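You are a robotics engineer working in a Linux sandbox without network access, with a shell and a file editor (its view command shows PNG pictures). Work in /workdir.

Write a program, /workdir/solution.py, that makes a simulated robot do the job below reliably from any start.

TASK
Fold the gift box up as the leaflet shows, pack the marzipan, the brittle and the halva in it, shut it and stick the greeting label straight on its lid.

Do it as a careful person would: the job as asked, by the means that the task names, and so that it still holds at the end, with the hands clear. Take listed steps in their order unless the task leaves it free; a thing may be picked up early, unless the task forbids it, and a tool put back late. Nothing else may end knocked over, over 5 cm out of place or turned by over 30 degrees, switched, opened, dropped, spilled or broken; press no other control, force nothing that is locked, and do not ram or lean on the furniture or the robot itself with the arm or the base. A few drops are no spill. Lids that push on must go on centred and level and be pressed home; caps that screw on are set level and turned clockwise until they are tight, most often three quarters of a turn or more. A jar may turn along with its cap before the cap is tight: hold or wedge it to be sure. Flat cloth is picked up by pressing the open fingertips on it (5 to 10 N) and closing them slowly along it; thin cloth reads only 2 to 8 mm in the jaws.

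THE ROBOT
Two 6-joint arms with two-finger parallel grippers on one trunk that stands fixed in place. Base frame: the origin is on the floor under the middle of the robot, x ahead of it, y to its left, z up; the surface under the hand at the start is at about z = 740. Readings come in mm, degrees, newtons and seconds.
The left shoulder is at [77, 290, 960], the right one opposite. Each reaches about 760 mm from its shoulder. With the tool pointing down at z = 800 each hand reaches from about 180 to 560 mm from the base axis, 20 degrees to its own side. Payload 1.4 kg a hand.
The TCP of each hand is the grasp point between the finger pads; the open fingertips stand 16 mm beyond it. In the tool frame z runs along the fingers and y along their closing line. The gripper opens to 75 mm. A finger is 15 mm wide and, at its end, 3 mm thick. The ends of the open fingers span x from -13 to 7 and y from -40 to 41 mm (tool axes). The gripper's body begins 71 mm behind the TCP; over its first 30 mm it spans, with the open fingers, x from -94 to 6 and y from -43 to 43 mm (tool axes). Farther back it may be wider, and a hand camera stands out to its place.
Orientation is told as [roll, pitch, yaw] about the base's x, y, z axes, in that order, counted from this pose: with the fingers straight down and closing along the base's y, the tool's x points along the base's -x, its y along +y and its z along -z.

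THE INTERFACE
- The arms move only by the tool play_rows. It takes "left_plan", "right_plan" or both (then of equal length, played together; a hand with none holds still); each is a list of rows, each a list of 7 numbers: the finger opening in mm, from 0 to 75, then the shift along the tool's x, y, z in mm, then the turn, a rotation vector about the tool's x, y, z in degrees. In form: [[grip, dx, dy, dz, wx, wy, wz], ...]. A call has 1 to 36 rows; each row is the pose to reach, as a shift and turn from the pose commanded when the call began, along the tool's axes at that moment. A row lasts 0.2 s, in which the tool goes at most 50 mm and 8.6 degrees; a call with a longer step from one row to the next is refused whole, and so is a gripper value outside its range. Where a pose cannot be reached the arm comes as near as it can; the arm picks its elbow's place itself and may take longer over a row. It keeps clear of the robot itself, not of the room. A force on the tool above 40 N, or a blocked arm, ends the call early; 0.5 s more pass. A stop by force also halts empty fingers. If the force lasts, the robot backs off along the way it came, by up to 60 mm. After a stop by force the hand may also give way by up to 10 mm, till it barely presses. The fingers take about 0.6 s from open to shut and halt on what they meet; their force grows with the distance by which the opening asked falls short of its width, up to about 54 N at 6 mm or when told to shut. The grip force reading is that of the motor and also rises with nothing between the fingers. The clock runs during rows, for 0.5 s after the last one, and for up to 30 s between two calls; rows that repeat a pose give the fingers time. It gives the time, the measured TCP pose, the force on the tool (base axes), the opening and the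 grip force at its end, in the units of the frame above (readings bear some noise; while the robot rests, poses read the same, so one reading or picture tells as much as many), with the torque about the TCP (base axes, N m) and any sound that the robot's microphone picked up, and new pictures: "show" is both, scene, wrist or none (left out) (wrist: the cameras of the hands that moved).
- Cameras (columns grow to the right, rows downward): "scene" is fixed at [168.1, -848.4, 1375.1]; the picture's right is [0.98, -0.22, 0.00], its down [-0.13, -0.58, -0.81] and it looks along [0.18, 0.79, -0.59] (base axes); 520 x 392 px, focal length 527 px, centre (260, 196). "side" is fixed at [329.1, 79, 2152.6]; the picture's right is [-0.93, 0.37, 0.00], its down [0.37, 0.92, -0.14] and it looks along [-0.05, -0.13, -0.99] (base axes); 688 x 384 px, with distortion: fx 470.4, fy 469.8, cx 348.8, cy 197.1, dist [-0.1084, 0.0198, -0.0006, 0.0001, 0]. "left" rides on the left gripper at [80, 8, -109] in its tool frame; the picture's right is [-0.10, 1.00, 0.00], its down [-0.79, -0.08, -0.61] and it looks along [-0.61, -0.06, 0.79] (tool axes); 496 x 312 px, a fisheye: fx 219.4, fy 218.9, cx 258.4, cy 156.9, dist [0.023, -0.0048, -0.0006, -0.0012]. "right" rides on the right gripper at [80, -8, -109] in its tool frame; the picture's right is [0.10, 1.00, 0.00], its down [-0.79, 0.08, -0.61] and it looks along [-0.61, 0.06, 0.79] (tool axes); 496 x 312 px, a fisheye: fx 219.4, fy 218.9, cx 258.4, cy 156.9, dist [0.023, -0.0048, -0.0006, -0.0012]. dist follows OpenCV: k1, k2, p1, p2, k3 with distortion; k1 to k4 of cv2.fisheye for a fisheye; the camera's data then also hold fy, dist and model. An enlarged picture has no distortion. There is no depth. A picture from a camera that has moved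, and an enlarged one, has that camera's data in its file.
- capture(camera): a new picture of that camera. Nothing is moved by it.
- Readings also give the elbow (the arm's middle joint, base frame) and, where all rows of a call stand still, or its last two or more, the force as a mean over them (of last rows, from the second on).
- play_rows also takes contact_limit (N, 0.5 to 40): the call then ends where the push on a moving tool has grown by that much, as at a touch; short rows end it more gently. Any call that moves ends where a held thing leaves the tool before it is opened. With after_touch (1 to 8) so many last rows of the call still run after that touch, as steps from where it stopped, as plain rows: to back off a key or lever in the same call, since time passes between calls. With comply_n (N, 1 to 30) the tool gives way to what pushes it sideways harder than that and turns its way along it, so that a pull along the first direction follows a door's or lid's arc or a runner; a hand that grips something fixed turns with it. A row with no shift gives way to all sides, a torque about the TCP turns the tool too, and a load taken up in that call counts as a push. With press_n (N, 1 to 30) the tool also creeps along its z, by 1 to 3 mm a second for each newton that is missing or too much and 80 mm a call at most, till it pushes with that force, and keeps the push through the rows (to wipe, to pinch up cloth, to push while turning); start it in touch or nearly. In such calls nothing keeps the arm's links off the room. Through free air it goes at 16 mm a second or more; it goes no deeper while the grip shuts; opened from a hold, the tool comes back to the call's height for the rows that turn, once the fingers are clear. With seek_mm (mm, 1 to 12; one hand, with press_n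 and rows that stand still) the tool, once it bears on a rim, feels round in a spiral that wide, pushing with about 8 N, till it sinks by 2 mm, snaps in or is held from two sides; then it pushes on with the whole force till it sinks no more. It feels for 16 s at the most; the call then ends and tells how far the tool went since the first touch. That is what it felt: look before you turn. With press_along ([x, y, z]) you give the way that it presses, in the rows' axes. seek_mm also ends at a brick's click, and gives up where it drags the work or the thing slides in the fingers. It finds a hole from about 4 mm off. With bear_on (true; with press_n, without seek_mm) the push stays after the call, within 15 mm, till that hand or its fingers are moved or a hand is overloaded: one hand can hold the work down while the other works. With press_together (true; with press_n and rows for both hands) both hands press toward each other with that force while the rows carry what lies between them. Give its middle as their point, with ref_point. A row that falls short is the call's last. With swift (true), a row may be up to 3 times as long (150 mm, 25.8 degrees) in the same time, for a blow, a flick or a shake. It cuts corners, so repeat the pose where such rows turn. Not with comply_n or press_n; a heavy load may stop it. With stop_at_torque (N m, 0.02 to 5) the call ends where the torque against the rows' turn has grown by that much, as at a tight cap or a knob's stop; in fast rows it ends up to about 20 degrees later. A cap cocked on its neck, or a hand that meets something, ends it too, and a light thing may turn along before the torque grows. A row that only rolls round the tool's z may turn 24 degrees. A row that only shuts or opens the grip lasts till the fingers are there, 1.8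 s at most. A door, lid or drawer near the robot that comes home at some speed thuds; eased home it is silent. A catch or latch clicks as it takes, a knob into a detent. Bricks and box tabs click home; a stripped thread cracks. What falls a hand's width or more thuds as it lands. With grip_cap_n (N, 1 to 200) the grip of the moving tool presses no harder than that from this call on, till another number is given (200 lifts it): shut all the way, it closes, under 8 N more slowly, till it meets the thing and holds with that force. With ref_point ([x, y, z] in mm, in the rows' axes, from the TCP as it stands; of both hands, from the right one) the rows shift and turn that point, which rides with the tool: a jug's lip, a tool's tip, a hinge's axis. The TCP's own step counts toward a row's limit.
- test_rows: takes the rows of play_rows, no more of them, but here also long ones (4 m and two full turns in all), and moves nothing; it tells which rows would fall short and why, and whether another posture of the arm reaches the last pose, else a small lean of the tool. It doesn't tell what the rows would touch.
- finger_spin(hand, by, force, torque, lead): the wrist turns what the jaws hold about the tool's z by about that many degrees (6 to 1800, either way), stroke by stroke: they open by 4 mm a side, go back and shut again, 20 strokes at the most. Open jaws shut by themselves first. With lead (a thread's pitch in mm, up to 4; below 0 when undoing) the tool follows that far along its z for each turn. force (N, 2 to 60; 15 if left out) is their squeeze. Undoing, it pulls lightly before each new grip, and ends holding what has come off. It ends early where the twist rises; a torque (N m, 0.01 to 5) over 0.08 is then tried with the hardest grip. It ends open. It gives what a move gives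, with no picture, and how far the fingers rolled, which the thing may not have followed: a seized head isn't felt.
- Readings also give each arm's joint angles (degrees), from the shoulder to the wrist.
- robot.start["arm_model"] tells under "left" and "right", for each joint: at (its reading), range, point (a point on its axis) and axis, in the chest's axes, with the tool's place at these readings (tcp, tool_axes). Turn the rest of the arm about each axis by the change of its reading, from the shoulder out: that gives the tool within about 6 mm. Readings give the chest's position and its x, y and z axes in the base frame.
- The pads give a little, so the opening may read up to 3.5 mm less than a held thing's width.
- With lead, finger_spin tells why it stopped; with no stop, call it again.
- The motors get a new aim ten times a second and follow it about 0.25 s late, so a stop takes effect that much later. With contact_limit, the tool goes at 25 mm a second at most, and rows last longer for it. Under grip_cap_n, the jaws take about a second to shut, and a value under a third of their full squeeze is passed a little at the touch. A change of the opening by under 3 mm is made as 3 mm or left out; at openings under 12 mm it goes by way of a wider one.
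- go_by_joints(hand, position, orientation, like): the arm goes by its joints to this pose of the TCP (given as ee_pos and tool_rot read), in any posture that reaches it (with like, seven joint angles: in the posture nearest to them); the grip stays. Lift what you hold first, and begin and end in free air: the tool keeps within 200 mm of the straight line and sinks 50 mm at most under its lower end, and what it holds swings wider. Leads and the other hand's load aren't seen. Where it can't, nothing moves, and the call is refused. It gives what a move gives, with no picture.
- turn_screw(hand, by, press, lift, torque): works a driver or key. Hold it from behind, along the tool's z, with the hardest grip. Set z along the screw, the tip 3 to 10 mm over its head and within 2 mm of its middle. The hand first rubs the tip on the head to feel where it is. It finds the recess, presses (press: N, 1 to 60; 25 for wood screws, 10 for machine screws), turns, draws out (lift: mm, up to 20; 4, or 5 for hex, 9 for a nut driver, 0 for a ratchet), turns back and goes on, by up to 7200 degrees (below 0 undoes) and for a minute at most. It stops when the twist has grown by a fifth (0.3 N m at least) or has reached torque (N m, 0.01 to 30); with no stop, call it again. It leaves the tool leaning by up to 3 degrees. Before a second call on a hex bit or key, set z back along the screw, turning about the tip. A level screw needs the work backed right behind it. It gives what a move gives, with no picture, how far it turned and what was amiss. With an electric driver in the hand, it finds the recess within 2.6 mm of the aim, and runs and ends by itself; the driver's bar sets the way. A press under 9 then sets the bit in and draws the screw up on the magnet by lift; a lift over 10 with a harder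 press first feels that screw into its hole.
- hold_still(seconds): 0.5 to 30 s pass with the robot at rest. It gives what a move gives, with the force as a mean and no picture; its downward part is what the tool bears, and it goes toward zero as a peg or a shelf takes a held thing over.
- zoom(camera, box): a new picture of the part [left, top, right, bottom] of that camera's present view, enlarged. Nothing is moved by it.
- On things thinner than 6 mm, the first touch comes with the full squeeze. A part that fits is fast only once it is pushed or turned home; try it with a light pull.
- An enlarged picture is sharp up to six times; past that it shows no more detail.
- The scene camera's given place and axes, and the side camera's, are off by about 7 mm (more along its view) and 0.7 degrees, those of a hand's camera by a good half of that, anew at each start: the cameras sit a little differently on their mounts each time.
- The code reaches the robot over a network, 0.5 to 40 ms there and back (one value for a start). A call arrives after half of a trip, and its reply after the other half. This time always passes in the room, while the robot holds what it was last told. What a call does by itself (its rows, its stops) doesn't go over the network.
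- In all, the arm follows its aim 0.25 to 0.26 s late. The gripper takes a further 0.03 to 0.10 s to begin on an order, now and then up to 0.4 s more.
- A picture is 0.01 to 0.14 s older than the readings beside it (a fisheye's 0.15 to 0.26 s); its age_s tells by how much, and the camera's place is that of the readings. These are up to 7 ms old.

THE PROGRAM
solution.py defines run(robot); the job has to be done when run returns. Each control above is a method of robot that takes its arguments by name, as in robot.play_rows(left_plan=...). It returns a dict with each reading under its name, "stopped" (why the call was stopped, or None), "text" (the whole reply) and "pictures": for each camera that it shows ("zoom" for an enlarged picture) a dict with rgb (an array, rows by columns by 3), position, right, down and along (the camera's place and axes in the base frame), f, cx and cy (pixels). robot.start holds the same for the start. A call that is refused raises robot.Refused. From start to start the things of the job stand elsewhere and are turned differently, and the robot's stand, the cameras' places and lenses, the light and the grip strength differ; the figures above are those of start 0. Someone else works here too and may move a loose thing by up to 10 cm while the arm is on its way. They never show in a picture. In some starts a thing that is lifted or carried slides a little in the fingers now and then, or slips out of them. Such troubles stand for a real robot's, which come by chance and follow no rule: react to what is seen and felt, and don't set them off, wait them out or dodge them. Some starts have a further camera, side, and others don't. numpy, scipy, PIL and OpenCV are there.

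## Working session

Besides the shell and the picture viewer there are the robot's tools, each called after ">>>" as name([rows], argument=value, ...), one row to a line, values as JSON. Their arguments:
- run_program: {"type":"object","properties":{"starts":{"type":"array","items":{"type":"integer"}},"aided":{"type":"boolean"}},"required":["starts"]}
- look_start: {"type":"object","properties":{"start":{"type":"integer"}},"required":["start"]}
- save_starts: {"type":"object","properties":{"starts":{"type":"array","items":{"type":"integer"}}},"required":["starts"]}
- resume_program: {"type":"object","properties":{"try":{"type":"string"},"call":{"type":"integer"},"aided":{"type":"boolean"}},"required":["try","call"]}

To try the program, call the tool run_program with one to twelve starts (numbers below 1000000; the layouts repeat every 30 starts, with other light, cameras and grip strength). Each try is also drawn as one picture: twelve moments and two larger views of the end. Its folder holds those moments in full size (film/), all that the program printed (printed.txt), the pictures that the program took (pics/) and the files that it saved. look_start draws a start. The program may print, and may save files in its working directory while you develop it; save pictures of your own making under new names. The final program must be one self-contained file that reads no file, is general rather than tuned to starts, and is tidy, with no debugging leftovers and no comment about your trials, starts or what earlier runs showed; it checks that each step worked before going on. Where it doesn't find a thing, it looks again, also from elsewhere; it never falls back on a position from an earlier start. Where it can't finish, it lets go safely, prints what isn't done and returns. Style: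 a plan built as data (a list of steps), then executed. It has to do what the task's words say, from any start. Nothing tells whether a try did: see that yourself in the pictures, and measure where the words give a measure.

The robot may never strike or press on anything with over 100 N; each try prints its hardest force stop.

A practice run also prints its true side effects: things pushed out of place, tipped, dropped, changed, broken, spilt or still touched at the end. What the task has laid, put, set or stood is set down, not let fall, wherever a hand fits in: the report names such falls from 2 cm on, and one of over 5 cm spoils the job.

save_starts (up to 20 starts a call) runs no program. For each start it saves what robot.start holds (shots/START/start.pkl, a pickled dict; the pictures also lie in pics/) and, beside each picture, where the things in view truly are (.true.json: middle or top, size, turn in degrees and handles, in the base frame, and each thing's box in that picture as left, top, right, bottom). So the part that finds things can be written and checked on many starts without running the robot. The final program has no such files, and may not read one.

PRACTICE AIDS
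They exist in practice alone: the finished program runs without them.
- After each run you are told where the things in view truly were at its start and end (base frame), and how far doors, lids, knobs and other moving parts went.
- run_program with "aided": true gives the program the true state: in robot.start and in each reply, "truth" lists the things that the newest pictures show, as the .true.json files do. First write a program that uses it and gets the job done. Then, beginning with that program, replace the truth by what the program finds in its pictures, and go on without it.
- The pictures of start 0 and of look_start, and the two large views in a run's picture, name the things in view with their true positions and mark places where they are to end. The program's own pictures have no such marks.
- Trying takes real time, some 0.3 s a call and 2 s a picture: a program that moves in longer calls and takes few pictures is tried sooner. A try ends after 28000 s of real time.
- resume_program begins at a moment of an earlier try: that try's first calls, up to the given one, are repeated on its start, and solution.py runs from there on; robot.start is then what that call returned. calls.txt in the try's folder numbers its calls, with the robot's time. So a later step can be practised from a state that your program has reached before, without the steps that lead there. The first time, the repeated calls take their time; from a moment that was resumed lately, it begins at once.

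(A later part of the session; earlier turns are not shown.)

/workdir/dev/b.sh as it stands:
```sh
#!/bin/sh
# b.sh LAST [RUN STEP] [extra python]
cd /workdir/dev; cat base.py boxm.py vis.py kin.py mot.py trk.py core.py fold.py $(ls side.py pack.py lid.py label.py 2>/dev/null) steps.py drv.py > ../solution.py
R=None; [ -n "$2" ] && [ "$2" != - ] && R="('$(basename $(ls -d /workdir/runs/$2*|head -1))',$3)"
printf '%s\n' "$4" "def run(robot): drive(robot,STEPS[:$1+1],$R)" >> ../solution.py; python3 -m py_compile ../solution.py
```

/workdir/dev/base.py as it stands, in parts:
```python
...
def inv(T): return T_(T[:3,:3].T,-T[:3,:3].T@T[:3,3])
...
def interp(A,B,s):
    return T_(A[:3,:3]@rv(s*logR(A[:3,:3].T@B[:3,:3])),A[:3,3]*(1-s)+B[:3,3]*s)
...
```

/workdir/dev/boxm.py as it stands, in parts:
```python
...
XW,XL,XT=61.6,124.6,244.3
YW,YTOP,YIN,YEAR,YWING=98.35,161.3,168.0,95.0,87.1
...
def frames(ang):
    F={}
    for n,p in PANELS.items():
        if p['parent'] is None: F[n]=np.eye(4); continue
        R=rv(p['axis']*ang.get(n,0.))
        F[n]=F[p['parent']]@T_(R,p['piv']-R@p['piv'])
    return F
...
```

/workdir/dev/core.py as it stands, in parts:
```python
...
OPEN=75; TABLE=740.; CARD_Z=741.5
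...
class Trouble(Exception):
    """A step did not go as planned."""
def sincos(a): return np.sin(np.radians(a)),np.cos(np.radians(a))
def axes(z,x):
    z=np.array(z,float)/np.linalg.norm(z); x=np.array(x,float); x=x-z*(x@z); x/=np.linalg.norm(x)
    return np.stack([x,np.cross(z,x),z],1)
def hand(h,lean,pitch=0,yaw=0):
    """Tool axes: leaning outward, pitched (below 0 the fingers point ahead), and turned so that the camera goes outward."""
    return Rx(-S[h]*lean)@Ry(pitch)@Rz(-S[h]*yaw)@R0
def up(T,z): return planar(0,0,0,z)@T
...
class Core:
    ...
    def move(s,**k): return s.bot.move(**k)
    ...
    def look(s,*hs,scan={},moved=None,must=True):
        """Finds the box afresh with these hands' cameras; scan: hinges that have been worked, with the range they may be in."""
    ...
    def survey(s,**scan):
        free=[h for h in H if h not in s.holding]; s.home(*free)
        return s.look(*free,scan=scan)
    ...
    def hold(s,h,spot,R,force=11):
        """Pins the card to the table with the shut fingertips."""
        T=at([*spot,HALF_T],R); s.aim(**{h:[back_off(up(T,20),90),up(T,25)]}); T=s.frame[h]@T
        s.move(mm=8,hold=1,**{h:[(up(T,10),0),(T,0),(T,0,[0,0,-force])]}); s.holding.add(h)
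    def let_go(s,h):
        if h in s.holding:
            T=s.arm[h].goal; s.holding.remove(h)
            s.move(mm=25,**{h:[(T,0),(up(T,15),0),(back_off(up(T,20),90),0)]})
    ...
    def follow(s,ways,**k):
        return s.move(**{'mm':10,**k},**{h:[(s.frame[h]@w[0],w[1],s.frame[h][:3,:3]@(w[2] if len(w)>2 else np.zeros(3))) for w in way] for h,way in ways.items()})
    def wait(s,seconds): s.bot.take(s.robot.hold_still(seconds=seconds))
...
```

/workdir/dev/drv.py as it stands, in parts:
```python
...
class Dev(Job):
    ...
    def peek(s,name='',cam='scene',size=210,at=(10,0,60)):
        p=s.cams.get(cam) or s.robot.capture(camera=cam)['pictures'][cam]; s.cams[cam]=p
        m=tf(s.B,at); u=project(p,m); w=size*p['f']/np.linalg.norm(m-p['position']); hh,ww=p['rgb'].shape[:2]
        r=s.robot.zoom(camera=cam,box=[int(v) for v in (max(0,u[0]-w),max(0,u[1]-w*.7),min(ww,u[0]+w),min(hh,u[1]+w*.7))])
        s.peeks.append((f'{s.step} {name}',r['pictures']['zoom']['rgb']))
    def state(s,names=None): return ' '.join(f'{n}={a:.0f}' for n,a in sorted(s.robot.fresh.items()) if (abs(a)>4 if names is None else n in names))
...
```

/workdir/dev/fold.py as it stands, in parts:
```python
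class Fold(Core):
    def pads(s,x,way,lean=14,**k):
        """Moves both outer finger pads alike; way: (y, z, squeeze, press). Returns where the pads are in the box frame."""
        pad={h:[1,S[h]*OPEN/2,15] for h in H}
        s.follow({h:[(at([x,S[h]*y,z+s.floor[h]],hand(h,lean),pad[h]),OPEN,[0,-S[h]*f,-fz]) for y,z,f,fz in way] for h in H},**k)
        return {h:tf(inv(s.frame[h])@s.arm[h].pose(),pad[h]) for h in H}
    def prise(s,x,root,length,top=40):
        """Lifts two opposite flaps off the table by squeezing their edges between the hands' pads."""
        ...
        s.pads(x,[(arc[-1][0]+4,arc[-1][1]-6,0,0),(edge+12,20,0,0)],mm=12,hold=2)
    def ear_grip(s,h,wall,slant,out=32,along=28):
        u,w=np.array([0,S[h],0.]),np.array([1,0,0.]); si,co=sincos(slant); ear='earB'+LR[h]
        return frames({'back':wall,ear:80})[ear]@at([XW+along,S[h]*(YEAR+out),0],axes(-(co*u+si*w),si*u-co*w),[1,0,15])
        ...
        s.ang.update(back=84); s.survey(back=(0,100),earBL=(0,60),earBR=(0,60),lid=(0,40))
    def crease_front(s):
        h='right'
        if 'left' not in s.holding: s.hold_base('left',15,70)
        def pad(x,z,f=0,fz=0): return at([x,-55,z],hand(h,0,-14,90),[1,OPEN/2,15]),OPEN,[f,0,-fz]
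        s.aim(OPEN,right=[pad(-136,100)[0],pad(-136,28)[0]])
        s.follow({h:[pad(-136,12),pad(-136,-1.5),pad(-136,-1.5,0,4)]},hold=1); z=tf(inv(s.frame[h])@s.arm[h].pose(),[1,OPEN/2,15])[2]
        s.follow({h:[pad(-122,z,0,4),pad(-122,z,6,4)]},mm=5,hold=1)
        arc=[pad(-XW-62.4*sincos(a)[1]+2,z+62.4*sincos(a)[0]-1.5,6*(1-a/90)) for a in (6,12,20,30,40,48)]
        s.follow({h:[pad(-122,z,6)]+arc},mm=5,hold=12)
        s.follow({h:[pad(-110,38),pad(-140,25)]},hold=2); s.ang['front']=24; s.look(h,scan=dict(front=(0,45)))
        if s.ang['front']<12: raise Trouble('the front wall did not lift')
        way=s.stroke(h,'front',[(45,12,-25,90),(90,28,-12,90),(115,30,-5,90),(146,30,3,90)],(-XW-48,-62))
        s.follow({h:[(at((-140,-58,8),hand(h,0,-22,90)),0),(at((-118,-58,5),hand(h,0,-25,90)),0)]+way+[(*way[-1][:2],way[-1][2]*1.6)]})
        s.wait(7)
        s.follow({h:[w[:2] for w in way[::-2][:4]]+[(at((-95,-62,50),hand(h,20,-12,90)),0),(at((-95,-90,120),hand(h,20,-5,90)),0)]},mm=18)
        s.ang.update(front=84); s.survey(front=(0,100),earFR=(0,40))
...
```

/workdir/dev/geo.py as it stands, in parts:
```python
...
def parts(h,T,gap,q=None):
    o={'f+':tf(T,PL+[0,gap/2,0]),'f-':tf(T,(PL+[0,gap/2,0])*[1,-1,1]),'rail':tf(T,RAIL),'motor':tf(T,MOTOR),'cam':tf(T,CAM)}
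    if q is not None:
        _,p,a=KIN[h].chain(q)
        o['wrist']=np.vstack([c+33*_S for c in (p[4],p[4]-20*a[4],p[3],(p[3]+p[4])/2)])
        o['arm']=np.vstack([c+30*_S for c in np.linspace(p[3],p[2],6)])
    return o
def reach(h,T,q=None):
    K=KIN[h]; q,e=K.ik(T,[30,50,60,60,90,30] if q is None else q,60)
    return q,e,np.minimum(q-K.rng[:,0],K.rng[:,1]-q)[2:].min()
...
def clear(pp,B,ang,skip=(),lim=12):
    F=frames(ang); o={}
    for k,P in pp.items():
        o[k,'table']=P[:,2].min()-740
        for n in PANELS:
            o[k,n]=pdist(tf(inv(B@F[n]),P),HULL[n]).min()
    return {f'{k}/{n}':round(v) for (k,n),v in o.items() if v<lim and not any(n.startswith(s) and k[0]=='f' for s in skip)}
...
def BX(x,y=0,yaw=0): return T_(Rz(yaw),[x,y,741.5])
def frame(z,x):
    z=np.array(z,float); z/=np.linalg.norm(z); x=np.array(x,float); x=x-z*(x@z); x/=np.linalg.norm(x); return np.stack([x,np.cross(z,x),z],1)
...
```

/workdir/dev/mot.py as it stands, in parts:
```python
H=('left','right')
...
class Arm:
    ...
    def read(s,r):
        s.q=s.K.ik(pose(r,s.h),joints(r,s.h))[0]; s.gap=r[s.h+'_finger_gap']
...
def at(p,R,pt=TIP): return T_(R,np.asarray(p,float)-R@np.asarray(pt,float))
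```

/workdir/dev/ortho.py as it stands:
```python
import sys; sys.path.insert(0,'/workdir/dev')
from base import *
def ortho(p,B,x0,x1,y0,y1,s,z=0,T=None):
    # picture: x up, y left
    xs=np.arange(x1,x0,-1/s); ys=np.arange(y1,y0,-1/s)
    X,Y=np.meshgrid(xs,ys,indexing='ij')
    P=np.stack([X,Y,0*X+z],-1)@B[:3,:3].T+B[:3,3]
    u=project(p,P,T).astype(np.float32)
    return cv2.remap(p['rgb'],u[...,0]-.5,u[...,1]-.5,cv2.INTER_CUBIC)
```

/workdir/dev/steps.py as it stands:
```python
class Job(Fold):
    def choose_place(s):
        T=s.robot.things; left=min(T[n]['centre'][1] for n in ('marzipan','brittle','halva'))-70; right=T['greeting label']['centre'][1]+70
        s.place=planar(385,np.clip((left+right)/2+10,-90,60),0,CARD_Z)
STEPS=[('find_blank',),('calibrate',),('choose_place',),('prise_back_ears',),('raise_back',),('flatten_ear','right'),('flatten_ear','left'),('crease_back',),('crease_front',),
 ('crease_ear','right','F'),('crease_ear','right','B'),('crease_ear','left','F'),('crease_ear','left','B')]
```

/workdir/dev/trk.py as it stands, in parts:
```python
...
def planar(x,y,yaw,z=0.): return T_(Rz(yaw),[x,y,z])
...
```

```bash
cd /workdir; cat dev/trk.py dev/vis.py dev/sh2.py dev/geo.py dev/lib.py
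```

```text
NAMES=list(PANELS)
HULL={n:cv2.convexHull(p['poly'].astype(np.float32),clockwise=False)[:,0].astype(float) for n,p in PANELS.items()}
def half_planes(poly):
    d=np.roll(poly,-1,0)-poly; n=np.c_[d[:,1],-d[:,0]]/np.linalg.norm(d,axis=1)[:,None]
    return n,(n*poly).sum(1)
SIDES={n:half_planes(p) for n,p in HULL.items()}
def outside(name,P):
    n,c=SIDES[name]; return (P[...,:2]@n.T-c).max(-1)
def rims(step=3.):
    rows=[]
    for k,(name,p) in enumerate(PANELS.items()):
        for a,b in zip(p['poly'],np.roll(p['poly'],-1,0)):
            L=np.linalg.norm(b-a)
            if L<6: continue
            d=(b-a)/L; n=np.array([d[1],-d[0]])
            for t in np.linspace(2.5,L-2.5,max(1,int(L/step))):
                q=a+d*t
                if abs(q[1])>227 and 19<abs(q[0])<45: continue
                joint=[max(k,j) for j,o in enumerate(NAMES) if (PANELS[o]['parent']==name or p['parent']==o) and outside(o,q+n)<0]
                rows.append([*q,0,*n,0,k,joint[0] if joint else -1])
    rows=np.array(rows); return rows[:,:3],rows[:,3:6],rows[:,6].astype(int),rows[:,7].astype(int)
RIM,RIM_OUT,RIM_PANEL,RIM_HINGE=rims()
def stack(B,ang):
    F=frames(ang); return B@np.array([F[n] for n in NAMES])
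def carry(F,P,k): return np.einsum('nij,nj->ni',F[k,:3,:3],P)+F[k,:3,3]
def first_hit(F,eye,P,own):
    """how far along each ray from the eye through P (1 at P) it first meets a panel other than its own"""
    best=np.full(len(P),np.inf)
    for k,name in enumerate(NAMES):
        o=(eye-F[k,:3,3])@F[k,:3,:3]; d=(P-eye)@F[k,:3,:3]
        t=(np.sign(o[2])*HALF_T-o[2])/np.where(np.abs(d[:,2])<1e-9,1e-9,d[:,2])
        best=np.where((t>0)&(t<best)&(own!=k)&(outside(name,o+t[:,None]*d)<0),t,best)
    return best
def corners(a,b): return np.array(np.meshgrid(*zip(a,b))).reshape(3,-1).T.astype(float)
def hand_parts(gap):
    plate=np.array([(6,0,16),(-5,0,16),(6,3.5,16),(6,8,-12),(-35,0,-15),(6,24,-50),(-55,0,-30),(6,0,-66)])
    root=np.array([(6,0,-30),(-55,0,-30),(-94,0,-43),(-94,0,-66),(6,24,-66),(6,24,-50),(-94,8,-66)])
    fingers=[(part+[0,gap/2,0])*[1,s,1] for part in (plate,root) for s in (1,-1)]
    return fingers+[corners((-94,-43,-90),(6,43,-66)),corners((-76,-32,-260),(-12,32,-90)),corners((76,-20,-135),(104,20,-107))]
def hand_mask(p,C,hands):
    mask=np.zeros(p['rgb'].shape[:2],np.uint8)
    for T,gap,own in hands:
        for part in hand_parts(gap)[:5 if own else 7]:
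            P=tf(T,np.vstack([part,(part[:,None]+part[None]).reshape(-1,3)/2])); d=P-C[:3,3]
            P=P[d@C[:3,2]>.1*np.linalg.norm(d,axis=1)]
            if len(P)>2:
                hull=cv2.convexHull(project(p,P,C).astype(np.int32)); cv2.fillConvexPoly(mask,hull,1); cv2.polylines(mask,[hull],True,1,7 if own else 17)
    return mask
class View:
    """A picture, prepared for finding the card in it. error: spread of the camera's place about pivot (mm, degrees)."""
    def __init__(s,p,C,hands=(),pivot=None,error=(4,1.2)):
        s.p,s.C,s.eye=p,C,C[:3,3]
        s.pivot=T_(np.eye(3),s.eye if pivot is None else pivot); s.error=np.repeat(error,3).astype(float)
        a=cv2.GaussianBlur(p['rgb'].astype(np.float32),(0,0),.8)
        s.green=np.log((a[...,1]+6)/(a[...,0]+6)); s.diff=a[...,1]-a[...,0]; s.light=np.log(a[...,1]+10)
        rows,cols=np.indices(a.shape[:2])
        s.free=1.-hand_mask(p,C,hands).astype(np.float32)
        if p.get('model')=='fisheye': s.free[np.hypot(cols-p['cx'],rows-p['cy'])>236]=0
    def px(s,P): return project(s.p,P,s.C)
    def shift(s,x): return s.pivot@delta(x)@inv(s.pivot)
    def edges(s,F,ang,which=None):
        """The rim points that should show: place on the panel, panel, pixel, outward normal, and whether card lies beyond."""
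        fold=np.array([ang.get(n,0.) for n in NAMES]+[0])[RIM_HINGE]
        use=(RIM_HINGE<0)|(fold>30)
        if which is not None: use&=np.isin(RIM_PANEL,which)
        k,N,fold,cut=RIM_PANEL[use],RIM_OUT[use],fold[use],RIM_HINGE[use]<0
        side=np.sign(np.einsum('nj,nj->n',s.eye-F[k,:3,3],F[k,:3,2]))
        L=RIM[use]+side[:,None]*[0,0,HALF_T]-N*(np.where(side>0,1.1,-.5)*HALF_T*np.tan(np.radians(np.minimum(fold,140))/2))[:,None]
        P=carry(F,L,k); u=s.px(P); far=np.linalg.norm(P-s.eye,axis=1)
        t=s.px(carry(F,L+np.cross([0,0,1],N),k))-u; n=np.c_[t[:,1],-t[:,0]]/(np.linalg.norm(t,axis=1)[:,None]+1e-9)
        scale=((s.px(carry(F,L+N,k))-u)*n).sum(1); n*=np.sign(scale)[:,None]; scale=np.abs(scale)
        band=((s.px(carry(F,L-side[:,None]*[0,0,2*HALF_T],k))-u)*n).sum(1)
        ok=(scale>.12)&((P-s.eye)@s.C[:3,2]>.2*far)&(sample(s.free,u[:,None])[:,0]>.99)&((1-first_hit(F,s.eye,P,k))*far<2.5)
        beyond=first_hit(F,s.eye,carry(F,L+N*(3/np.maximum(scale,.3))[:,None],k),k)
        card=np.isfinite(beyond)&~(cut&(band>1.2))
        ok&=~(card&cut&((beyond-1)*far<6))
        return L[ok],k[ok],u[ok],n[ok],card[ok]
    def response(s,u,n,card,reach):
        """How much each place along the normals looks like the card's edge."""
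        t=np.arange(-reach-2,reach+2.1,.5); pts=u[:,None]+t[None,:,None]*n[:,None]
        g,l,free,d=(sample(m,pts) for m in (s.green,s.light,s.free,s.diff))
        colour=np.clip((g[:,:-8]-.08)/.1,0,1)*np.clip((g[:,:-8]-np.minimum(g[:,6:-2],g[:,8:])-.06)/.12,0,1)
        colour*=np.clip((d[:,2:-6]-d[:,6:-2])/np.maximum(d[:,:-8],3),0,None)
        shade=np.clip((np.minimum(g[:,:-8],g[:,8:])-.08)/.1,0,1)*np.abs(l[:,2:-6]-l[:,6:-2])*2.5
        return t[4:-4],np.nan_to_num(np.where(card[:,None],np.maximum(colour,shade),colour)*free[:,:-8]*free[:,8:])
    def score(s,F,ang,which=None,reach=2):
        """Rim points that lie on an edge count for the model, the others against it."""
        L,k,u,n,card=s.edges(F,ang,which)
        if len(u)==0: return 0.
        t,r=s.response(u,n,card,reach)
        return float(((np.minimum(r/.4,1)*np.exp(-.5*(t/reach)**2)).max(1)-np.where(card,.2,.4)).sum())
def family(name):
    ks=[]
    for k,n in enumerate(NAMES):
        if n==name or (PANELS[n]['parent'] and NAMES.index(PANELS[n]['parent']) in ks): ks.append(k)
    return ks
def planar(x,y,yaw,z=0.): return T_(Rz(yaw),[x,y,z])
class Fit:
    """The box's pose and hinge angles, and for each view the shift by which that camera sees it displaced."""
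    def __init__(s,views,B,ang):
        s.views,s.B,s.ang=views,B,dict(ang); s.shifts=[np.eye(4)]*len(views); s.errors=np.zeros((len(views),6))
        s.count=0; s.share=0.; s.sigma={}; s.seen={}
    def score(s,ang=None,which=None,reach=2):
        ang=ang or s.ang; F=stack(s.B,ang)
        return sum(v.score(E@F,ang,which,reach) for v,E in zip(s.views,s.shifts))
    def scan(s,name,low,high):
        """Tries a hinge over its range and keeps the angle that the pictures bear out best."""
        tries=np.arange(low,high+1,3.)
        scores=[s.score({**s.ang,name:a},family(name),3)-.02*abs(a-s.ang.get(name,0)) for a in tries]
        s.ang[name]=tries[np.argmax(scores)]
    def refine(s,spread,moved=(10,10,3),reaches=(14,8,5,3,2.5)):
        """Moves the model onto the edges in view. spread: how far off each hinge may be; moved: likewise the box."""
        free=list(spread); m=3+6*len(s.views); B,ang=s.B,s.ang
        x=np.r_[np.zeros(3),s.errors.ravel(),np.zeros(len(free))]
        prior=1/np.concatenate([moved,*[v.error for v in s.views],[spread[n] for n in free]])
        def state(x): return B@planar(*x[:3]),{**ang,**{n:ang.get(n,0.)+d for n,d in zip(free,x[m:])}},[v.shift(e) for v,e in zip(s.views,x[3:m].reshape(-1,6))]
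        for reach in reaches:
            s.B,s.ang,s.shifts=state(x); F=stack(s.B,s.ang); found=[]; tally=[]
            for v,E in zip(s.views,s.shifts):
                L,k,u,n,card=v.edges(E@F,s.ang); off=top=np.zeros(0)
                if len(u):
                    t,r=v.response(u,n,card,reach); off,top=peak(r*np.exp(-.5*(t/reach)**2),t)
                ok=top>.12; found.append((L[ok],k[ok],(u+off[:,None]*n)[ok],n[ok],np.where(card,.6,1)[ok]))
                tally.append(np.c_[k,card,ok&(np.abs(off)<1.3)])
            if sum(len(f[0]) for f in found)<20: return s
            def misses(x):
                B,ang,shifts=state(x); F=stack(B,ang)
                return np.concatenate([((v.px(carry(E@F,L,k))-goal)*n).sum(1)*w for v,E,(L,k,goal,n,w) in zip(s.views,shifts,found)])
            x,_,A=robust_fit(misses,x,max(.6,reach/4),2,prior*2)
        s.B,s.ang,s.shifts=state(x); s.errors=x[3:m].reshape(-1,6); k,card,good=np.vstack(tally).T
        s.count=int(good.sum()); s.share=good[card==0].sum()/max(1,(card==0).sum())
        s.sigma=dict(zip(free,2*np.sqrt(np.diag(np.linalg.inv(A)))[m:])); s.seen={n:int(good[k==j].sum()) for j,n in enumerate(NAMES)}
        return s
    def sound(s): return s.count>60 and s.share>.62
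def inner_points(step=22.):
    P,k=[],[]
    for j,name in enumerate(NAMES):
        low,high=HULL[name].min(0)+7,HULL[name].max(0)-7
        grid=np.array([(x,y,0) for x in np.linspace(low[0],high[0],int((high[0]-low[0])/step)+2) for y in np.linspace(low[1],high[1],int(max(0,high[1]-low[1])/step)+2)])
        grid=grid[outside(name,grid)<-5]; P.append(grid); k+=[j]*len(grid)
    return np.vstack(P),np.array(k)
INNER,INNER_PANEL=inner_points()
def search(views,B,ang,shift,turn,keep=4):
    """The poses within shift (mm) and turn (degrees) of B at which the model covers the most green, best first."""
    F=stack(np.eye(4),ang); cut=np.flatnonzero(RIM_HINGE<0)[::5]
    inner=carry(F,INNER,INNER_PANEL); ring=carry(F,RIM[cut]+16*RIM_OUT[cut],RIM_PANEL[cut])
    steps=np.arange(-shift,shift+1,12.); grid=np.array([(x,y,0) for x in steps for y in steps]); turns=np.arange(-turn,turn+1,5.)
    total=np.zeros((len(turns),len(grid)))
    for v in views:
        clear=ring[np.isinf(first_hit(F,tf(inv(B),v.eye),ring,-1))]; P=np.vstack([inner,clear])
        weight=np.r_[np.ones(len(inner)),-.7*np.ones(len(clear))]; evidence=cv2.blur(np.clip(v.green/.2,-1,1)*v.free,(5,5))
        for j,a in enumerate(turns):
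            W=tf(B@planar(0,0,a),P)+grid[:,None]; ahead=(W-v.eye)@v.C[:3,2]>10
            total[j]+=(np.nan_to_num(sample(evidence,v.px(W)))*ahead)@weight
    out=[]
    for _ in range(keep):
        j,i=np.unravel_index(np.argmax(total),total.shape); out.append(planar(*grid[i,:2],0)@B@planar(0,0,turns[j]))
        total[np.ix_(np.abs(turns-turns[j])<8,np.linalg.norm(grid-grid[i],axis=1)<20)]=-np.inf
    return out
def robust_fit(res,x,scale,steps=4,prior=None,eps=1e-2):
    """Gauss-Newton with Cauchy weights; prior: 1/sigma for each unknown"""
    x=np.array(x,float); P=np.zeros(len(x)) if prior is None else np.asarray(prior,float)**2
    for _ in range(steps):
        r=res(x); J=np.stack([(res(x+eps*e)-r)/eps for e in np.eye(len(x))],1)
        d=np.zeros(len(x))
        for _ in range(5):
            w=1/(1+((r+J@d)/scale)**2)/scale**2
            A=J.T@(J*w[:,None])+np.diag(P+1e-9); d=-np.linalg.solve(A,J.T@(w*r)+P*x)
        x=x+d
    return x,res(x),A
def peak(d,s):
    k=np.clip(np.argmax(d,1),1,d.shape[1]-2); a,b,c=np.take_along_axis(d,k[:,None]+[-1,0,1],1).T
    return s[k]+(s[1]-s[0])*np.clip(.5*(a-c)/np.minimum(a-2*b+c,-1e-6),-1,1),b
FINGER_BACK=[(6,3.3,11),(6,4.2,6),(6,5.3,0),(6,6.35,-6),(6,7.6,-12),(6,9.95,-18),(6,12.45,-24),(6,15,-30)]
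FINGER_PAD=[(-9.7,.4,12),(-14.3,.4,7),(-19.8,.4,0),(-23.9,.4,-7),(-28.2,.4,-14)]
FINGER_END=[(6,1.5,14.8)]
def finger_edges(gap):
    P=np.array(FINGER_BACK+FINGER_PAD+FINGER_END)+[0,gap/2,0]; D=np.array([(0,1,0)]*8+[(0,-1,0)]*5+[(0,0,1.)])
    return np.vstack([P,P*[1,-1,1]]),np.vstack([D,D*[1,-1,1]])
def fit_mount(pics,X,gap):
    p=pics[0]; img=cv2.GaussianBlur(np.mean([q['rgb'][...,1] for q in pics],0).astype(np.float32),(0,0),.6)
    P,D=finger_edges(gap); m=np.zeros(6)
    for reach in (14,8,5,3,2.5):
        u=project(p,P,X@delta(m)); n=project(p,P+D,X@delta(m))-u; n/=np.linalg.norm(n,axis=1)[:,None]
        s=np.arange(-reach-1,reach+1.1,.5); pr=np.log(sample(img,u[:,None]+s[None,:,None]*n[:,None])+20) if reach>4 else sample(img,u[:,None]+s[None,:,None]*n[:,None])
        t=u+peak(pr[:,4:]-pr[:,:-4],s[2:-2])[0][:,None]*n
        m,r,A=robust_fit(lambda m:((project(p,P,X@delta(m))-t)*n).sum(1),m,max(.4,reach/5),2,1/MOUNT_SPREAD)
    return m,A,np.median(np.abs(r))
MOUNT_SPREAD=np.array([2.5,2.5,4.5,.3,.3,.3])
exec(open('/workdir/dev/lib.py').read())
import os
def getrun(a): return sorted(glob.glob('/workdir/runs/*'),key=os.path.getmtime)[-1] if a=='-' else glob.glob(f'/workdir/runs/{a}*')[0]
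def views_of(e): return [View(p,C,[(*e['hands'][h],h==c) for h in H],pv[:3,3],er[[0,3]]) for c,(p,C,pv,er) in zip(e['hs'],e['views'])]
if __name__=='__main__':
    log,peeks=pickle.load(open(getrun(sys.argv[1])+'/log.pkl','rb')); ims=[]; W=int(os.environ.get('W',400))
    for a in sys.argv[2:]:
        if a[0]=='p':
            for i in (eval(f'[{a[1:]}]') if a[1:] else range(len(peeks))): ims.append((f'p{i} {peeks[i][0]}',(255*(peeks[i][1]/255.)**.7).astype(np.uint8)))
        else:
            for i in eval(f'[{a}]'):
                e=log[i]
                for v,E in zip(views_of(e),e['shifts']): ims.append((f"{i} {e['step']}",draw_edges(v,E@e['B'],e['ang'],max(1,W/496))))
    out=[]
    for n,a in ims:
        a=cv2.resize(a,(W,int(a.shape[0]*W/a.shape[1])),interpolation=cv2.INTER_AREA); cv2.putText(a,n,(3,14),0,.5,(255,255,0),1,cv2.LINE_AA); out.append(a)
    save('a.png',tile(out,min(len(out),int(os.environ.get('N',4)))))
exec(open('/workdir/dev/lib.py').read())
_d,_=shot(7); KIN={h:Kin(_d['arm_model'][h]) for h in H}; SG=dict(left=1,right=-1)
def _plate():
    zs=np.array([15,11,6,0,-7,-15,-22,-30,-40,-50,-60]); xe=np.interp(-zs,[-15,-6,15,30,40,43,60],[-4,-14,-35,-55,-75,-94,-94]); th=np.interp(-zs,[-15,0,12,30,50,60],[3,5.3,7.6,15,24,24]); o=[]
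    for z,x0,t in zip(zs,xe,th):
        for x in np.linspace(x0,6,max(2,int((6-x0)/9)+1)):
            o+=[(x,0,z),(x,max(3,t*np.interp(x,[x0,6],[.25,1])),z)]
    return np.array(o)
PL=_plate()
def _box(a,b,s=12):
    g=np.meshgrid(*[np.linspace(p,q,max(2,int((q-p)/s)+1)) for p,q in zip(a,b)],indexing='ij'); P=np.stack(g,-1).reshape(-1,3)
    return P[((P==a)|(P==b)).any(1)]
RAIL=_box([-94,-43,-90],[6,43,-66]); MOTOR=np.array([(-44.5+29*np.cos(a),29*np.sin(a),z) for a in np.arange(0,6.2,.5) for z in np.arange(-195,-89,15)])
CAM=np.vstack([_box([76,-20,-135],[104,20,-107]),np.linspace([-15,0,-130],[80,0,-122],9)])
_S=np.random.RandomState(0).randn(40,3); _S/=np.linalg.norm(_S,axis=1)[:,None]
def parts(h,T,gap,q=None):
    o={'f+':tf(T,PL+[0,gap/2,0]),'f-':tf(T,(PL+[0,gap/2,0])*[1,-1,1]),'rail':tf(T,RAIL),'motor':tf(T,MOTOR),'cam':tf(T,CAM)}
    if q is not None:
        _,p,a=KIN[h].chain(q)
        o['wrist']=np.vstack([c+33*_S for c in (p[4],p[4]-20*a[4],p[3],(p[3]+p[4])/2)])
        o['arm']=np.vstack([c+30*_S for c in np.linspace(p[3],p[2],6)])
    return o
def reach(h,T,q=None):
    K=KIN[h]; q,e=K.ik(T,[30,50,60,60,90,30] if q is None else q,60)
    return q,e,np.minimum(q-K.rng[:,0],K.rng[:,1]-q)[2:].min()
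def pdist(P,poly):
    a=poly; d=np.roll(poly,-1,0)-a; r=P[:,None,:2]-a
    t=np.clip((r*d).sum(2)/(d*d).sum(1),0,1); e=np.linalg.norm(r-t[...,None]*d,axis=2).min(1)
    ins=((d[:,0]*r[...,1]-d[:,1]*r[...,0])>=-1e-6).all(1)
    return np.hypot(np.where(ins,0,e),P[:,2])-1.5
def clear(pp,B,ang,skip=(),lim=12):
    F=frames(ang); o={}
    for k,P in pp.items():
        o[k,'table']=P[:,2].min()-740
        for n in PANELS:
            o[k,n]=pdist(tf(inv(B@F[n]),P),HULL[n]).min()
    return {f'{k}/{n}':round(v) for (k,n),v in o.items() if v<lim and not any(n.startswith(s) and k[0]=='f' for s in skip)}
def hh(p1,p2):
    from scipy.spatial import cKDTree
    return min((round(cKDTree(a).query(b)[0].min()),k,n) for k,a in p1.items() for n,b in p2.items())
def BX(x,y=0,yaw=0): return T_(Rz(yaw),[x,y,741.5])
def frame(z,x):
    z=np.array(z,float); z/=np.linalg.norm(z); x=np.array(x,float); x=x-z*(x@z); x/=np.linalg.norm(x); return np.stack([x,np.cross(z,x),z],1)
def fingers(gap): return np.vstack([PL+[0,gap/2,0],(PL+[0,gap/2,0])*[1,-1,1]])
def dense(gap):
    zs=np.linspace(15,-50,27); xe=np.interp(-zs,[-15,-6,15,30,40,43,60],[-4,-14,-35,-55,-75,-94,-94]); th=np.interp(-zs,[-15,0,12,30,50,60],[3,5.3,7.6,15,24,24])
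    P=np.vstack([np.c_[xe,0*zs+3,zs],np.c_[0*zs+6,th,zs],np.c_[xe,0*zs,zs],np.c_[0*zs+6,0*zs,zs]])+[0,gap/2,0]
    return np.vstack([P,P*[1,-1,1]])
def touch(F,poly,R,spot,gap=0,side=-1):
    """tool pose with the tip over `spot` of the panel and the fingers just touching its face"""
    T=at([*spot,0],F[:3,:3].T@R); P=tf(T,dense(gap)); ins=pdist(P*[1,1,0],poly)<-1
    T[2,3]+=side*(1.5-(P[ins,2]*side).min()); return F@T
def hand(h,lean,pitch,yaw): return Rx(-SG[h]*lean)@Ry(pitch)@Rz(-SG[h]*yaw)@R0
import sys,glob
for f in ('base','boxm','vis','kin','mot','trk'): exec(open(f'/workdir/dev/{f}.py').read())
exec(open('/workdir/dev/ortho.py').read().split('from base import *')[1])
def shot(i):
    d=pickle.load(open(f'/workdir/shots/{i}/start.pkl','rb')); T={}
    for f in glob.glob(f'/workdir/shots/{i}/pics/*.true.json'):
        for t in json.load(open(f))['things']: T[t['name']]=t
    return d,T
def boxT(T):
    b=T['gift box']; return T_(Rz(b['yaw']+90),np.array(b['centre'])+[0,0,.4])
def save(fn,a): cv2.imwrite('/workdir/v/'+fn,np.ascontiguousarray(a[:,:,::-1]))
def tile(ims,n):
    h=max(i.shape[0] for i in ims); w=max(i.shape[1] for i in ims)
    ims=[np.pad(i,((0,h-i.shape[0]),(0,w-i.shape[1]),(0,0))) for i in ims]
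    while len(ims)%n: ims.append(0*ims[0])
    return np.vstack([np.hstack(ims[k:k+n]) for k in range(0,len(ims),n)])
def lastrun():
    import os
    return sorted(glob.glob('/workdir/runs/*'))[-1]
def loadrec(run):
    f=open((glob.glob(f'/workdir/runs/{run}*')[0] if run!='-' else lastrun())+'/rec.pkl','rb'); o=[]
    while True:
        try: o.append(pickle.load(f))
        except EOFError: return o
class Replay:
    class Refused(Exception): pass
    def __init__(s,run): s.rec=loadrec(run); s.start=s.rec[0][2]; s.i=0
    def __getattr__(s,n):
        def f(**k):
            s.i+=1; assert s.rec[s.i][0]==n,(s.i,n,s.rec[s.i][0]); return s.rec[s.i][2]
        return f

def draw_edges(v,B,ang,z=1.):
    img=cv2.resize((255*(v.p['rgb']/255.)**.7).astype(np.uint8),None,fx=z,fy=z); L,k,u,n,card=v.edges(stack(B,ang),ang)
    for q,c in zip(u*z-.5,card): cv2.circle(img,(int(q[0]*4),int(q[1]*4)),2,(255,255,0) if c else (255,0,255),-1,cv2.LINE_AA,2)
    return img
```

```bash
cd /workdir; cat > /tmp/t1.py <<'E'
exec(open('/workdir/dev/geo.py').read())
S=SG
def eg(h,wall,ear,slant,out,along):
    u,w=np.array([0,S[h],0.]),np.array([1,0,0.]); si,co=np.sin(np.radians(slant)),np.cos(np.radians(slant)); e='earB'+h[0].upper()
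    return frames({'back':wall,e:ear})[e]@at([XW+along,S[h]*(YEAR+out),0],frame(-(co*u+si*w),si*u-co*w),[1,0,15])
for bx,by in ((385,0),(385,60),(385,-90),(330,0)):
  B=BX(bx,by); print('box',bx,by)
  for slant,out,along in ((40,40,38),):
    for wall in (48,70,90,115,142):
        for h in H if by else H[:1]:
            T=B@eg(h,wall,0,slant,out,along); q,e,m=reach(h,T)
            print(h,slant,wall,q.round(),round(e),round(m),clear(parts(h,T,3,q),B,{'back':wall},('ear','wing'),20))
E
python3 /tmp/t1.py
```

```text
box 385 0
left 40 48 [  6.  96.   2.  88.  36. -81.] 96 0 {'rail/wingL': 6, 'cam/table': 16}
left 40 70 [  7.  58.  72.  62.  38. -79.] 0 26 {'rail/wingL': 6}
left 40 90 [  8.  39. 105.  27.  41. -78.] 0 39 {'rail/wingL': 6}
left 40 115 [ 10.  28. 136. -19.  45. -77.] 0 39 {'rail/wingL': 6}
left 40 142 [ 13.  45. 155. -79.  51. -80.] 0 9 {'f-/table': 19, 'f-/outerL': 16, 'rail/innerL': 18, 'rail/wingL': 6, 'cam/table': 9}
box 385 60
left 40 48 [ -1.  92.  10.  88.  40. -89.] 114 0 {'rail/wingL': 6, 'cam/table': 16}
right 40 48 [ 13.  93.  10.  88.  33. -71.] 37 0 {'rail/wingR': 6, 'cam/table': 16}
left 40 70 [ -1.  60.  69.  72.  40. -91.] 0 16 {'rail/wingL': 6}
right 40 70 [ 14.  57.  73.  53.  37. -67.] 0 35 {'rail/wingR': 6}
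left 40 90 [ -1.  40. 102.  39.  40. -91.] 0 27 {'rail/wingL': 6}
right 40 90 [ 17.  39. 105.  17.  43. -65.] 0 41 {'rail/wingR': 6}
left 40 115 [ -1.  28. 134.  -6.  40. -91.] 0 27 {'rail/wingL': 6}
right 40 115 [ 21.  30. 134. -26.  52. -66.] 0 41 {'rail/wingR': 6}
left 40 142 [ -1.  42. 156. -69.  39. -91.] 0 19 {'f-/table': 19, 'f-/outerL': 16, 'rail/innerL': 18, 'rail/wingL': 6, 'cam/table': 9}
right 40 142 [ 26.  46. 150. -80.  62. -72.] 0 8 {'f+/table': 19, 'f+/outerR': 16, 'rail/innerR': 18, 'rail/wingR': 6, 'cam/table': 9}
box 385 -90
left 40 48 [ 16.  81.  33.  80.  31. -65.] 71 8 {'rail/wingL': 6, 'cam/table': 16}
right 40 48 [ -4.  95.   2.  88.  42. -93.] 172 0 {'rail/wingR': 6, 'cam/table': 16}
left 40 70 [ 18.  58.  72.  48.  37. -62.] 0 35 {'rail/wingL': 6}
right 40 70 [ -4.  61.  66.  78.  42. -96.] 0 10 {'rail/wingR': 6}
left 40 90 [ 21.  40. 103.  13.  44. -60.] 0 42 {'rail/wingL': 6}
right 40 90 [ -5.  42.  99.  45.  40. -98.] 0 20 {'rail/wingR': 6}
left 40 115 [ 25.  32. 131. -28.  55. -62.] 0 44 {'rail/wingL': 6}
right 40 115 [  -6.   28.  131.    3.   38. -100.] 0 18 {'rail/wingR': 6}
left 40 142 [ 31.  46. 147. -78.  67. -70.] 0 10 {'f-/table': 19, 'f-/outerL': 16, 'rail/innerL': 18, 'rail/wingL': 6, 'cam/table': 9}
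right 40 142 [ -8.  40. 154. -58.  34. -99.] 0 19 {'f+/table': 19, 'f+/outerR': 16, 'rail/innerR': 18, 'rail/wingR': 6, 'cam/table': 9}
box 330 0
left 40 48 [  7.  72.  54.  88.  36. -81.] 4 0 {'rail/wingL': 6, 'cam/table': 16}
left 40 70 [  8.  46.  94.  50.  38. -78.] 0 36 {'rail/wingL': 6}
left 40 90 [  9.  30. 121.  18.  41. -76.] 0 39 {'rail/wingL': 6}
left 40 115 [ 12.  22. 150. -28.  46. -74.] 0 25 {'rail/wingL': 6}
left 40 142 [ 17.  51. 167. -88.  54. -77.] 79 0 {'f-/table': 19, 'f-/outerL': 16, 'rail/innerL': 18, 'rail/wingL': 6, 'cam/table': 9}
```

```bash
cd /workdir; python3 - <<'E'
import re
t=open('dev/fold.py').read()
a=t.index("    def ear_grip"); b=t.index("    def crease_front")
new='''    def ear_grip(s,h,wall,ear=58,slant=38,out=32,along=38,side=0):
        """The tool's pose (box frame) with a back ear between the pads, the fingers slanted in the ear's plane."""
        u,w=np.array([0,S[h],0.]),np.array([1,0,0.]); si,co=sincos(slant); name='earB'+LR[h]
        return frames({'back':wall,name:ear})[name]@at([XW+along,S[h]*(YEAR+out),side],axes(-(co*u+si*w),si*u-co*w),[1,0,15])
    def gripping(s,what,*hs):
        if min(s.arm[h].gap for h in hs)<.8: raise Trouble(what+' is not in the jaws')
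    def prise_back_ears(s):
        s.survey(); s.prise(88,YEAR,56.8); s.ang.update(earBL=16,earBR=16); s.look(*H,scan=dict(earBL=(0,40),earBR=(0,40)))
    def raise_back(s):
        """Takes the back wall by both ears, stands it up and carries the blank to the working place by it."""
        arc=[(YEAR+56.8*sincos(a)[1],56.8*sincos(a)[0]-15,0,0) for a in (22,30,40,50,58)]
        s.pads(88,[(YEAR+63,4,0,0)]+arc,mm=8,hold=1)
        def first(h,wall,out=32): return s.ear_grip(h,wall,58,0,out,28)
        s.follow({h:[(first(h,0,38),14),(first(h,0),14),(first(h,0),0)] for h in H},hold=2); s.gripping('an ear',*H)
        start={h:up(s.frame[h],-2) for h in H}; way=inv(s.B)@s.place
        def carried(h,t): return start[h]@interp(np.eye(4),way,t)
        s.move(mm=10,hold=2,**{h:[(carried(h,.5*(a/48)**2)@first(h,a),0) for a in (8,16,24,32,40,48)] for h in H})
        for h in H:
            a,b=carried(h,.5)@first(h,48),carried(h,.5)@s.ear_grip(h,48)
            s.move(mm=10,hold=2,**{h:[(a,16),(b,16),(b,16),(b,0)]}); s.gripping('an ear',h)
        s.move(mm=10,hold=2,**{h:[(carried(h,.5+.5*t)@s.ear_grip(h,48+38*t),0) for t in (.2,.4,.6,.8,1)] for h in H})
        s.B=s.place; s.frame={h:carried(h,1) for h in H}; s.ang.update(back=86,earBL=58,earBR=58)
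    def crease_back(s):
        """Each hand in turn clamps its ear flat; then both fold the wall over far enough for it to stay upright."""
        for h in H:
            flat=[(s.ear_grip(h,86,*k),gap) for *k,gap in ((58,38,32,38,0,24),(58,38,80,45,0,24),(30,38,88,45,0,50),(0,40,88,45,14,OPEN),(0,40,36,38,14,OPEN))]
            s.follow({h:flat},mm=14,hold=2); s.peek('open')
            s.follow({h:[(s.ear_grip(h,86,0,40,36,38,14*t),OPEN*t) for t in (.75,.5,.25,0)]},hold=2); s.gripping('an ear',h); print(s.state(),s.arm[h].gap)
        s.follow({h:[(s.ear_grip(h,a,0,40,36),0) for a in (95,105,115,125,135,143)] for h in H},hold=1); s.wait(7)
        s.follow({h:[(s.ear_grip(h,a,0,40,36),0) for a in (130,115,100,87)] for h in H},hold=1)
        s.follow({h:[(s.ear_grip(h,87,0,40,36),60),(s.ear_grip(h,87,0,40,90,55),60),(s.ear_grip(h,95,0,55,110,120),60)] for h in H},mm=18)
        s.ang.update(back=84,earBL=14,earBR=14); s.survey(back=(0,100),earBL=(0,60),earBR=(0,60),lid=(0,40))
    def hold_base(s,h,x,y=65):
        s.hold(h,(x,S[h]*y),hand(h,30,-6,90)); s.let_go(OTHER[h])
'''
open('dev/fold.py','w').write(t[:a]+new+t[b:])
t=open('dev/steps.py').read()
t=t.replace("('flatten_ear','right'),('flatten_ear','left'),","").replace("planar(385","planar(395")
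open('dev/steps.py','w').write(t)
E
dev/b.sh 5 036 3
```

```text
(no output)
```

>>> resume_program(try="036_start7", call=35, aided=true)

```text
start 7: the program ran to its end; ended at 101 s after 20 calls; force stops 0; side effects: none; picture: runs/038_start7/film.png
truly, at the start (base frame, mm): gift box middle [317.0, -31.0, 741.0], turned -97.0 degrees; marzipan middle [570.0, 432.0, 757.0], turned 165.0 degrees; gift box inside top [321.0, -31.0, 743.0], turned -97.0 degrees; brittle middle [555.0, 351.0, 756.0], turned 169.0 degrees; halva middle [539.0, 271.0, 757.0], turned 173.0 degrees; greeting label middle [469.0, -362.0, 815.0], turned -106.0 degrees; gift box front wall middle [225.0, -19.0, 741.0], turned to 0.0 degrees (shut 90.0, open 0.0); gift box right front ear middle [211.0, -140.0, 741.0], turned to -0.0 degrees (shut 90.0, open 0.0); gift box right outer wall middle [301.0, -160.0, 741.0], turned to 0.0 degrees (shut 90.0, open 0.0); gift box right wall top middle [296.0, -194.0, 741.0], turned to 0.0 degrees (shut 90.0, open 0.0); gift box back wall middle [410.0, -43.0, 741.0], turned to -0.0 degrees (shut 90.0, open 0.0); gift box right back ear middle [393.0, -164.0, 741.0], turned to 0.0 degrees (shut 90.0, open 0.0); gift box left front ear middle [242.0, 102.0, 741.0], turned to -0.0 degrees (shut 90.0, open 0.0); gift box right inner wall middle [292.0, -228.0, 741.0], turned to 0.0 degrees (shut 90.0, open 0.0); gift box left outer wall middle [334.0, 98.0, 741.0], turned to 0.0 degrees (shut 90.0, open 0.0); gift box left wall top middle [339.0, 133.0, 741.0], turned to 0.0 degrees (shut 90.0, open 0.0)
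truly, at the end (base frame, mm): gift box middle [383.0, -39.0, 741.0], turned -87.0 degrees; marzipan middle [570.0, 432.0, 757.0], turned 165.0 degrees; gift box inside top [387.0, -39.0, 743.0], turned -87.0 degrees; brittle middle [555.0, 351.0, 756.0], turned 169.0 degrees; halva middle [539.0, 271.0, 757.0], turned 173.0 degrees; greeting label middle [460.0, -367.0, 815.0], turned -102.0 degrees; gift box left lid wing middle [463.0, 75.0, 863.0], turned to 0.8 degrees (shut 90.0, open 0.0); gift box right lid wing middle [474.0, -145.0, 863.0], turned to 0.1 degrees (shut 90.0, open 0.0); gift box left back ear middle [441.0, 86.0, 772.0], turned to 6.2 degrees (shut 90.0, open 0.0); gift box left wall top middle [375.0, 126.0, 742.0], turned to 0.8 degrees (shut 90.0, open 0.0); gift box left inner wall middle [374.0, 160.0, 743.0], turned to 0.1 degrees (shut 90.0, open 0.0); gift box right back ear middle [454.0, -158.0, 771.0], turned to 3.3 degrees (shut 90.0, open 0.0); gift box right wall top middle [390.0, -204.0, 742.0], turned to 1.2 degrees (shut 90.0, open 0.0); gift box left outer wall middle [377.0, 91.0, 742.0], turned to 0.6 degrees (shut 90.0, open 0.0); gift box right outer wall middle [389.0, -169.0, 741.0], turned to -0.0 degrees (shut 90.0, open 0.0); gift box right inner wall middle [392.0, -238.0, 743.0], turned to 1.2 degrees (shut 90.0, open 0.0)
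truly, parts that move: gift box front wall turns from 90 (shut) to 0 (open) degrees: 0 at the start, 0 to 0 on the way, 0 at the end; gift box right front ear turns from 90 (shut) to 0 (open) degrees: -0 at the start, -0 to -0 on the way, -0 at the end; gift box right outer wall turns from 90 (shut) to 0 (open) degrees: 0 at the start, -7.3 to 0.1 on the way, -0 at the end; gift box right wall top turns from 90 (shut) to 0 (open) degrees: 0 at the start, 0 to 2.2 on the way, 1.2 at the end; gift box back wall turns from 90 (shut) to 0 (open) degrees: -0 at the start, -0 to 48.9 on the way, 47.8 at the end; gift box right back ear turns from 90 (shut) to 0 (open) degrees: 0 at the start, -7.3 to 59.3 on the way, 3.3 at the end; gift box left front ear turns from 90 (shut) to 0 (open) degrees: -0 at the start, -0 to -0 on the way, -0 at the end; gift box right inner wall turns from 90 (shut) to 0 (open) degrees: 0 at the start, 0 to 2.1 on the way, 1.2 at the end
4 raise_back @ 41 377,-41,1,1 earBL=56 earBR=58
earBR=57 2.0
earBR=24 wingR=-4 32.8
   held earBR=-7 outerR=-6 e-1,5,3 e2,-4,5
5 crease_back @ 55 383,-39,3,0 earBL=6
```

```bash
cd /workdir; W=480 N=3 python3 dev/sh2.py - p 0
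```

```text
(no output)
```

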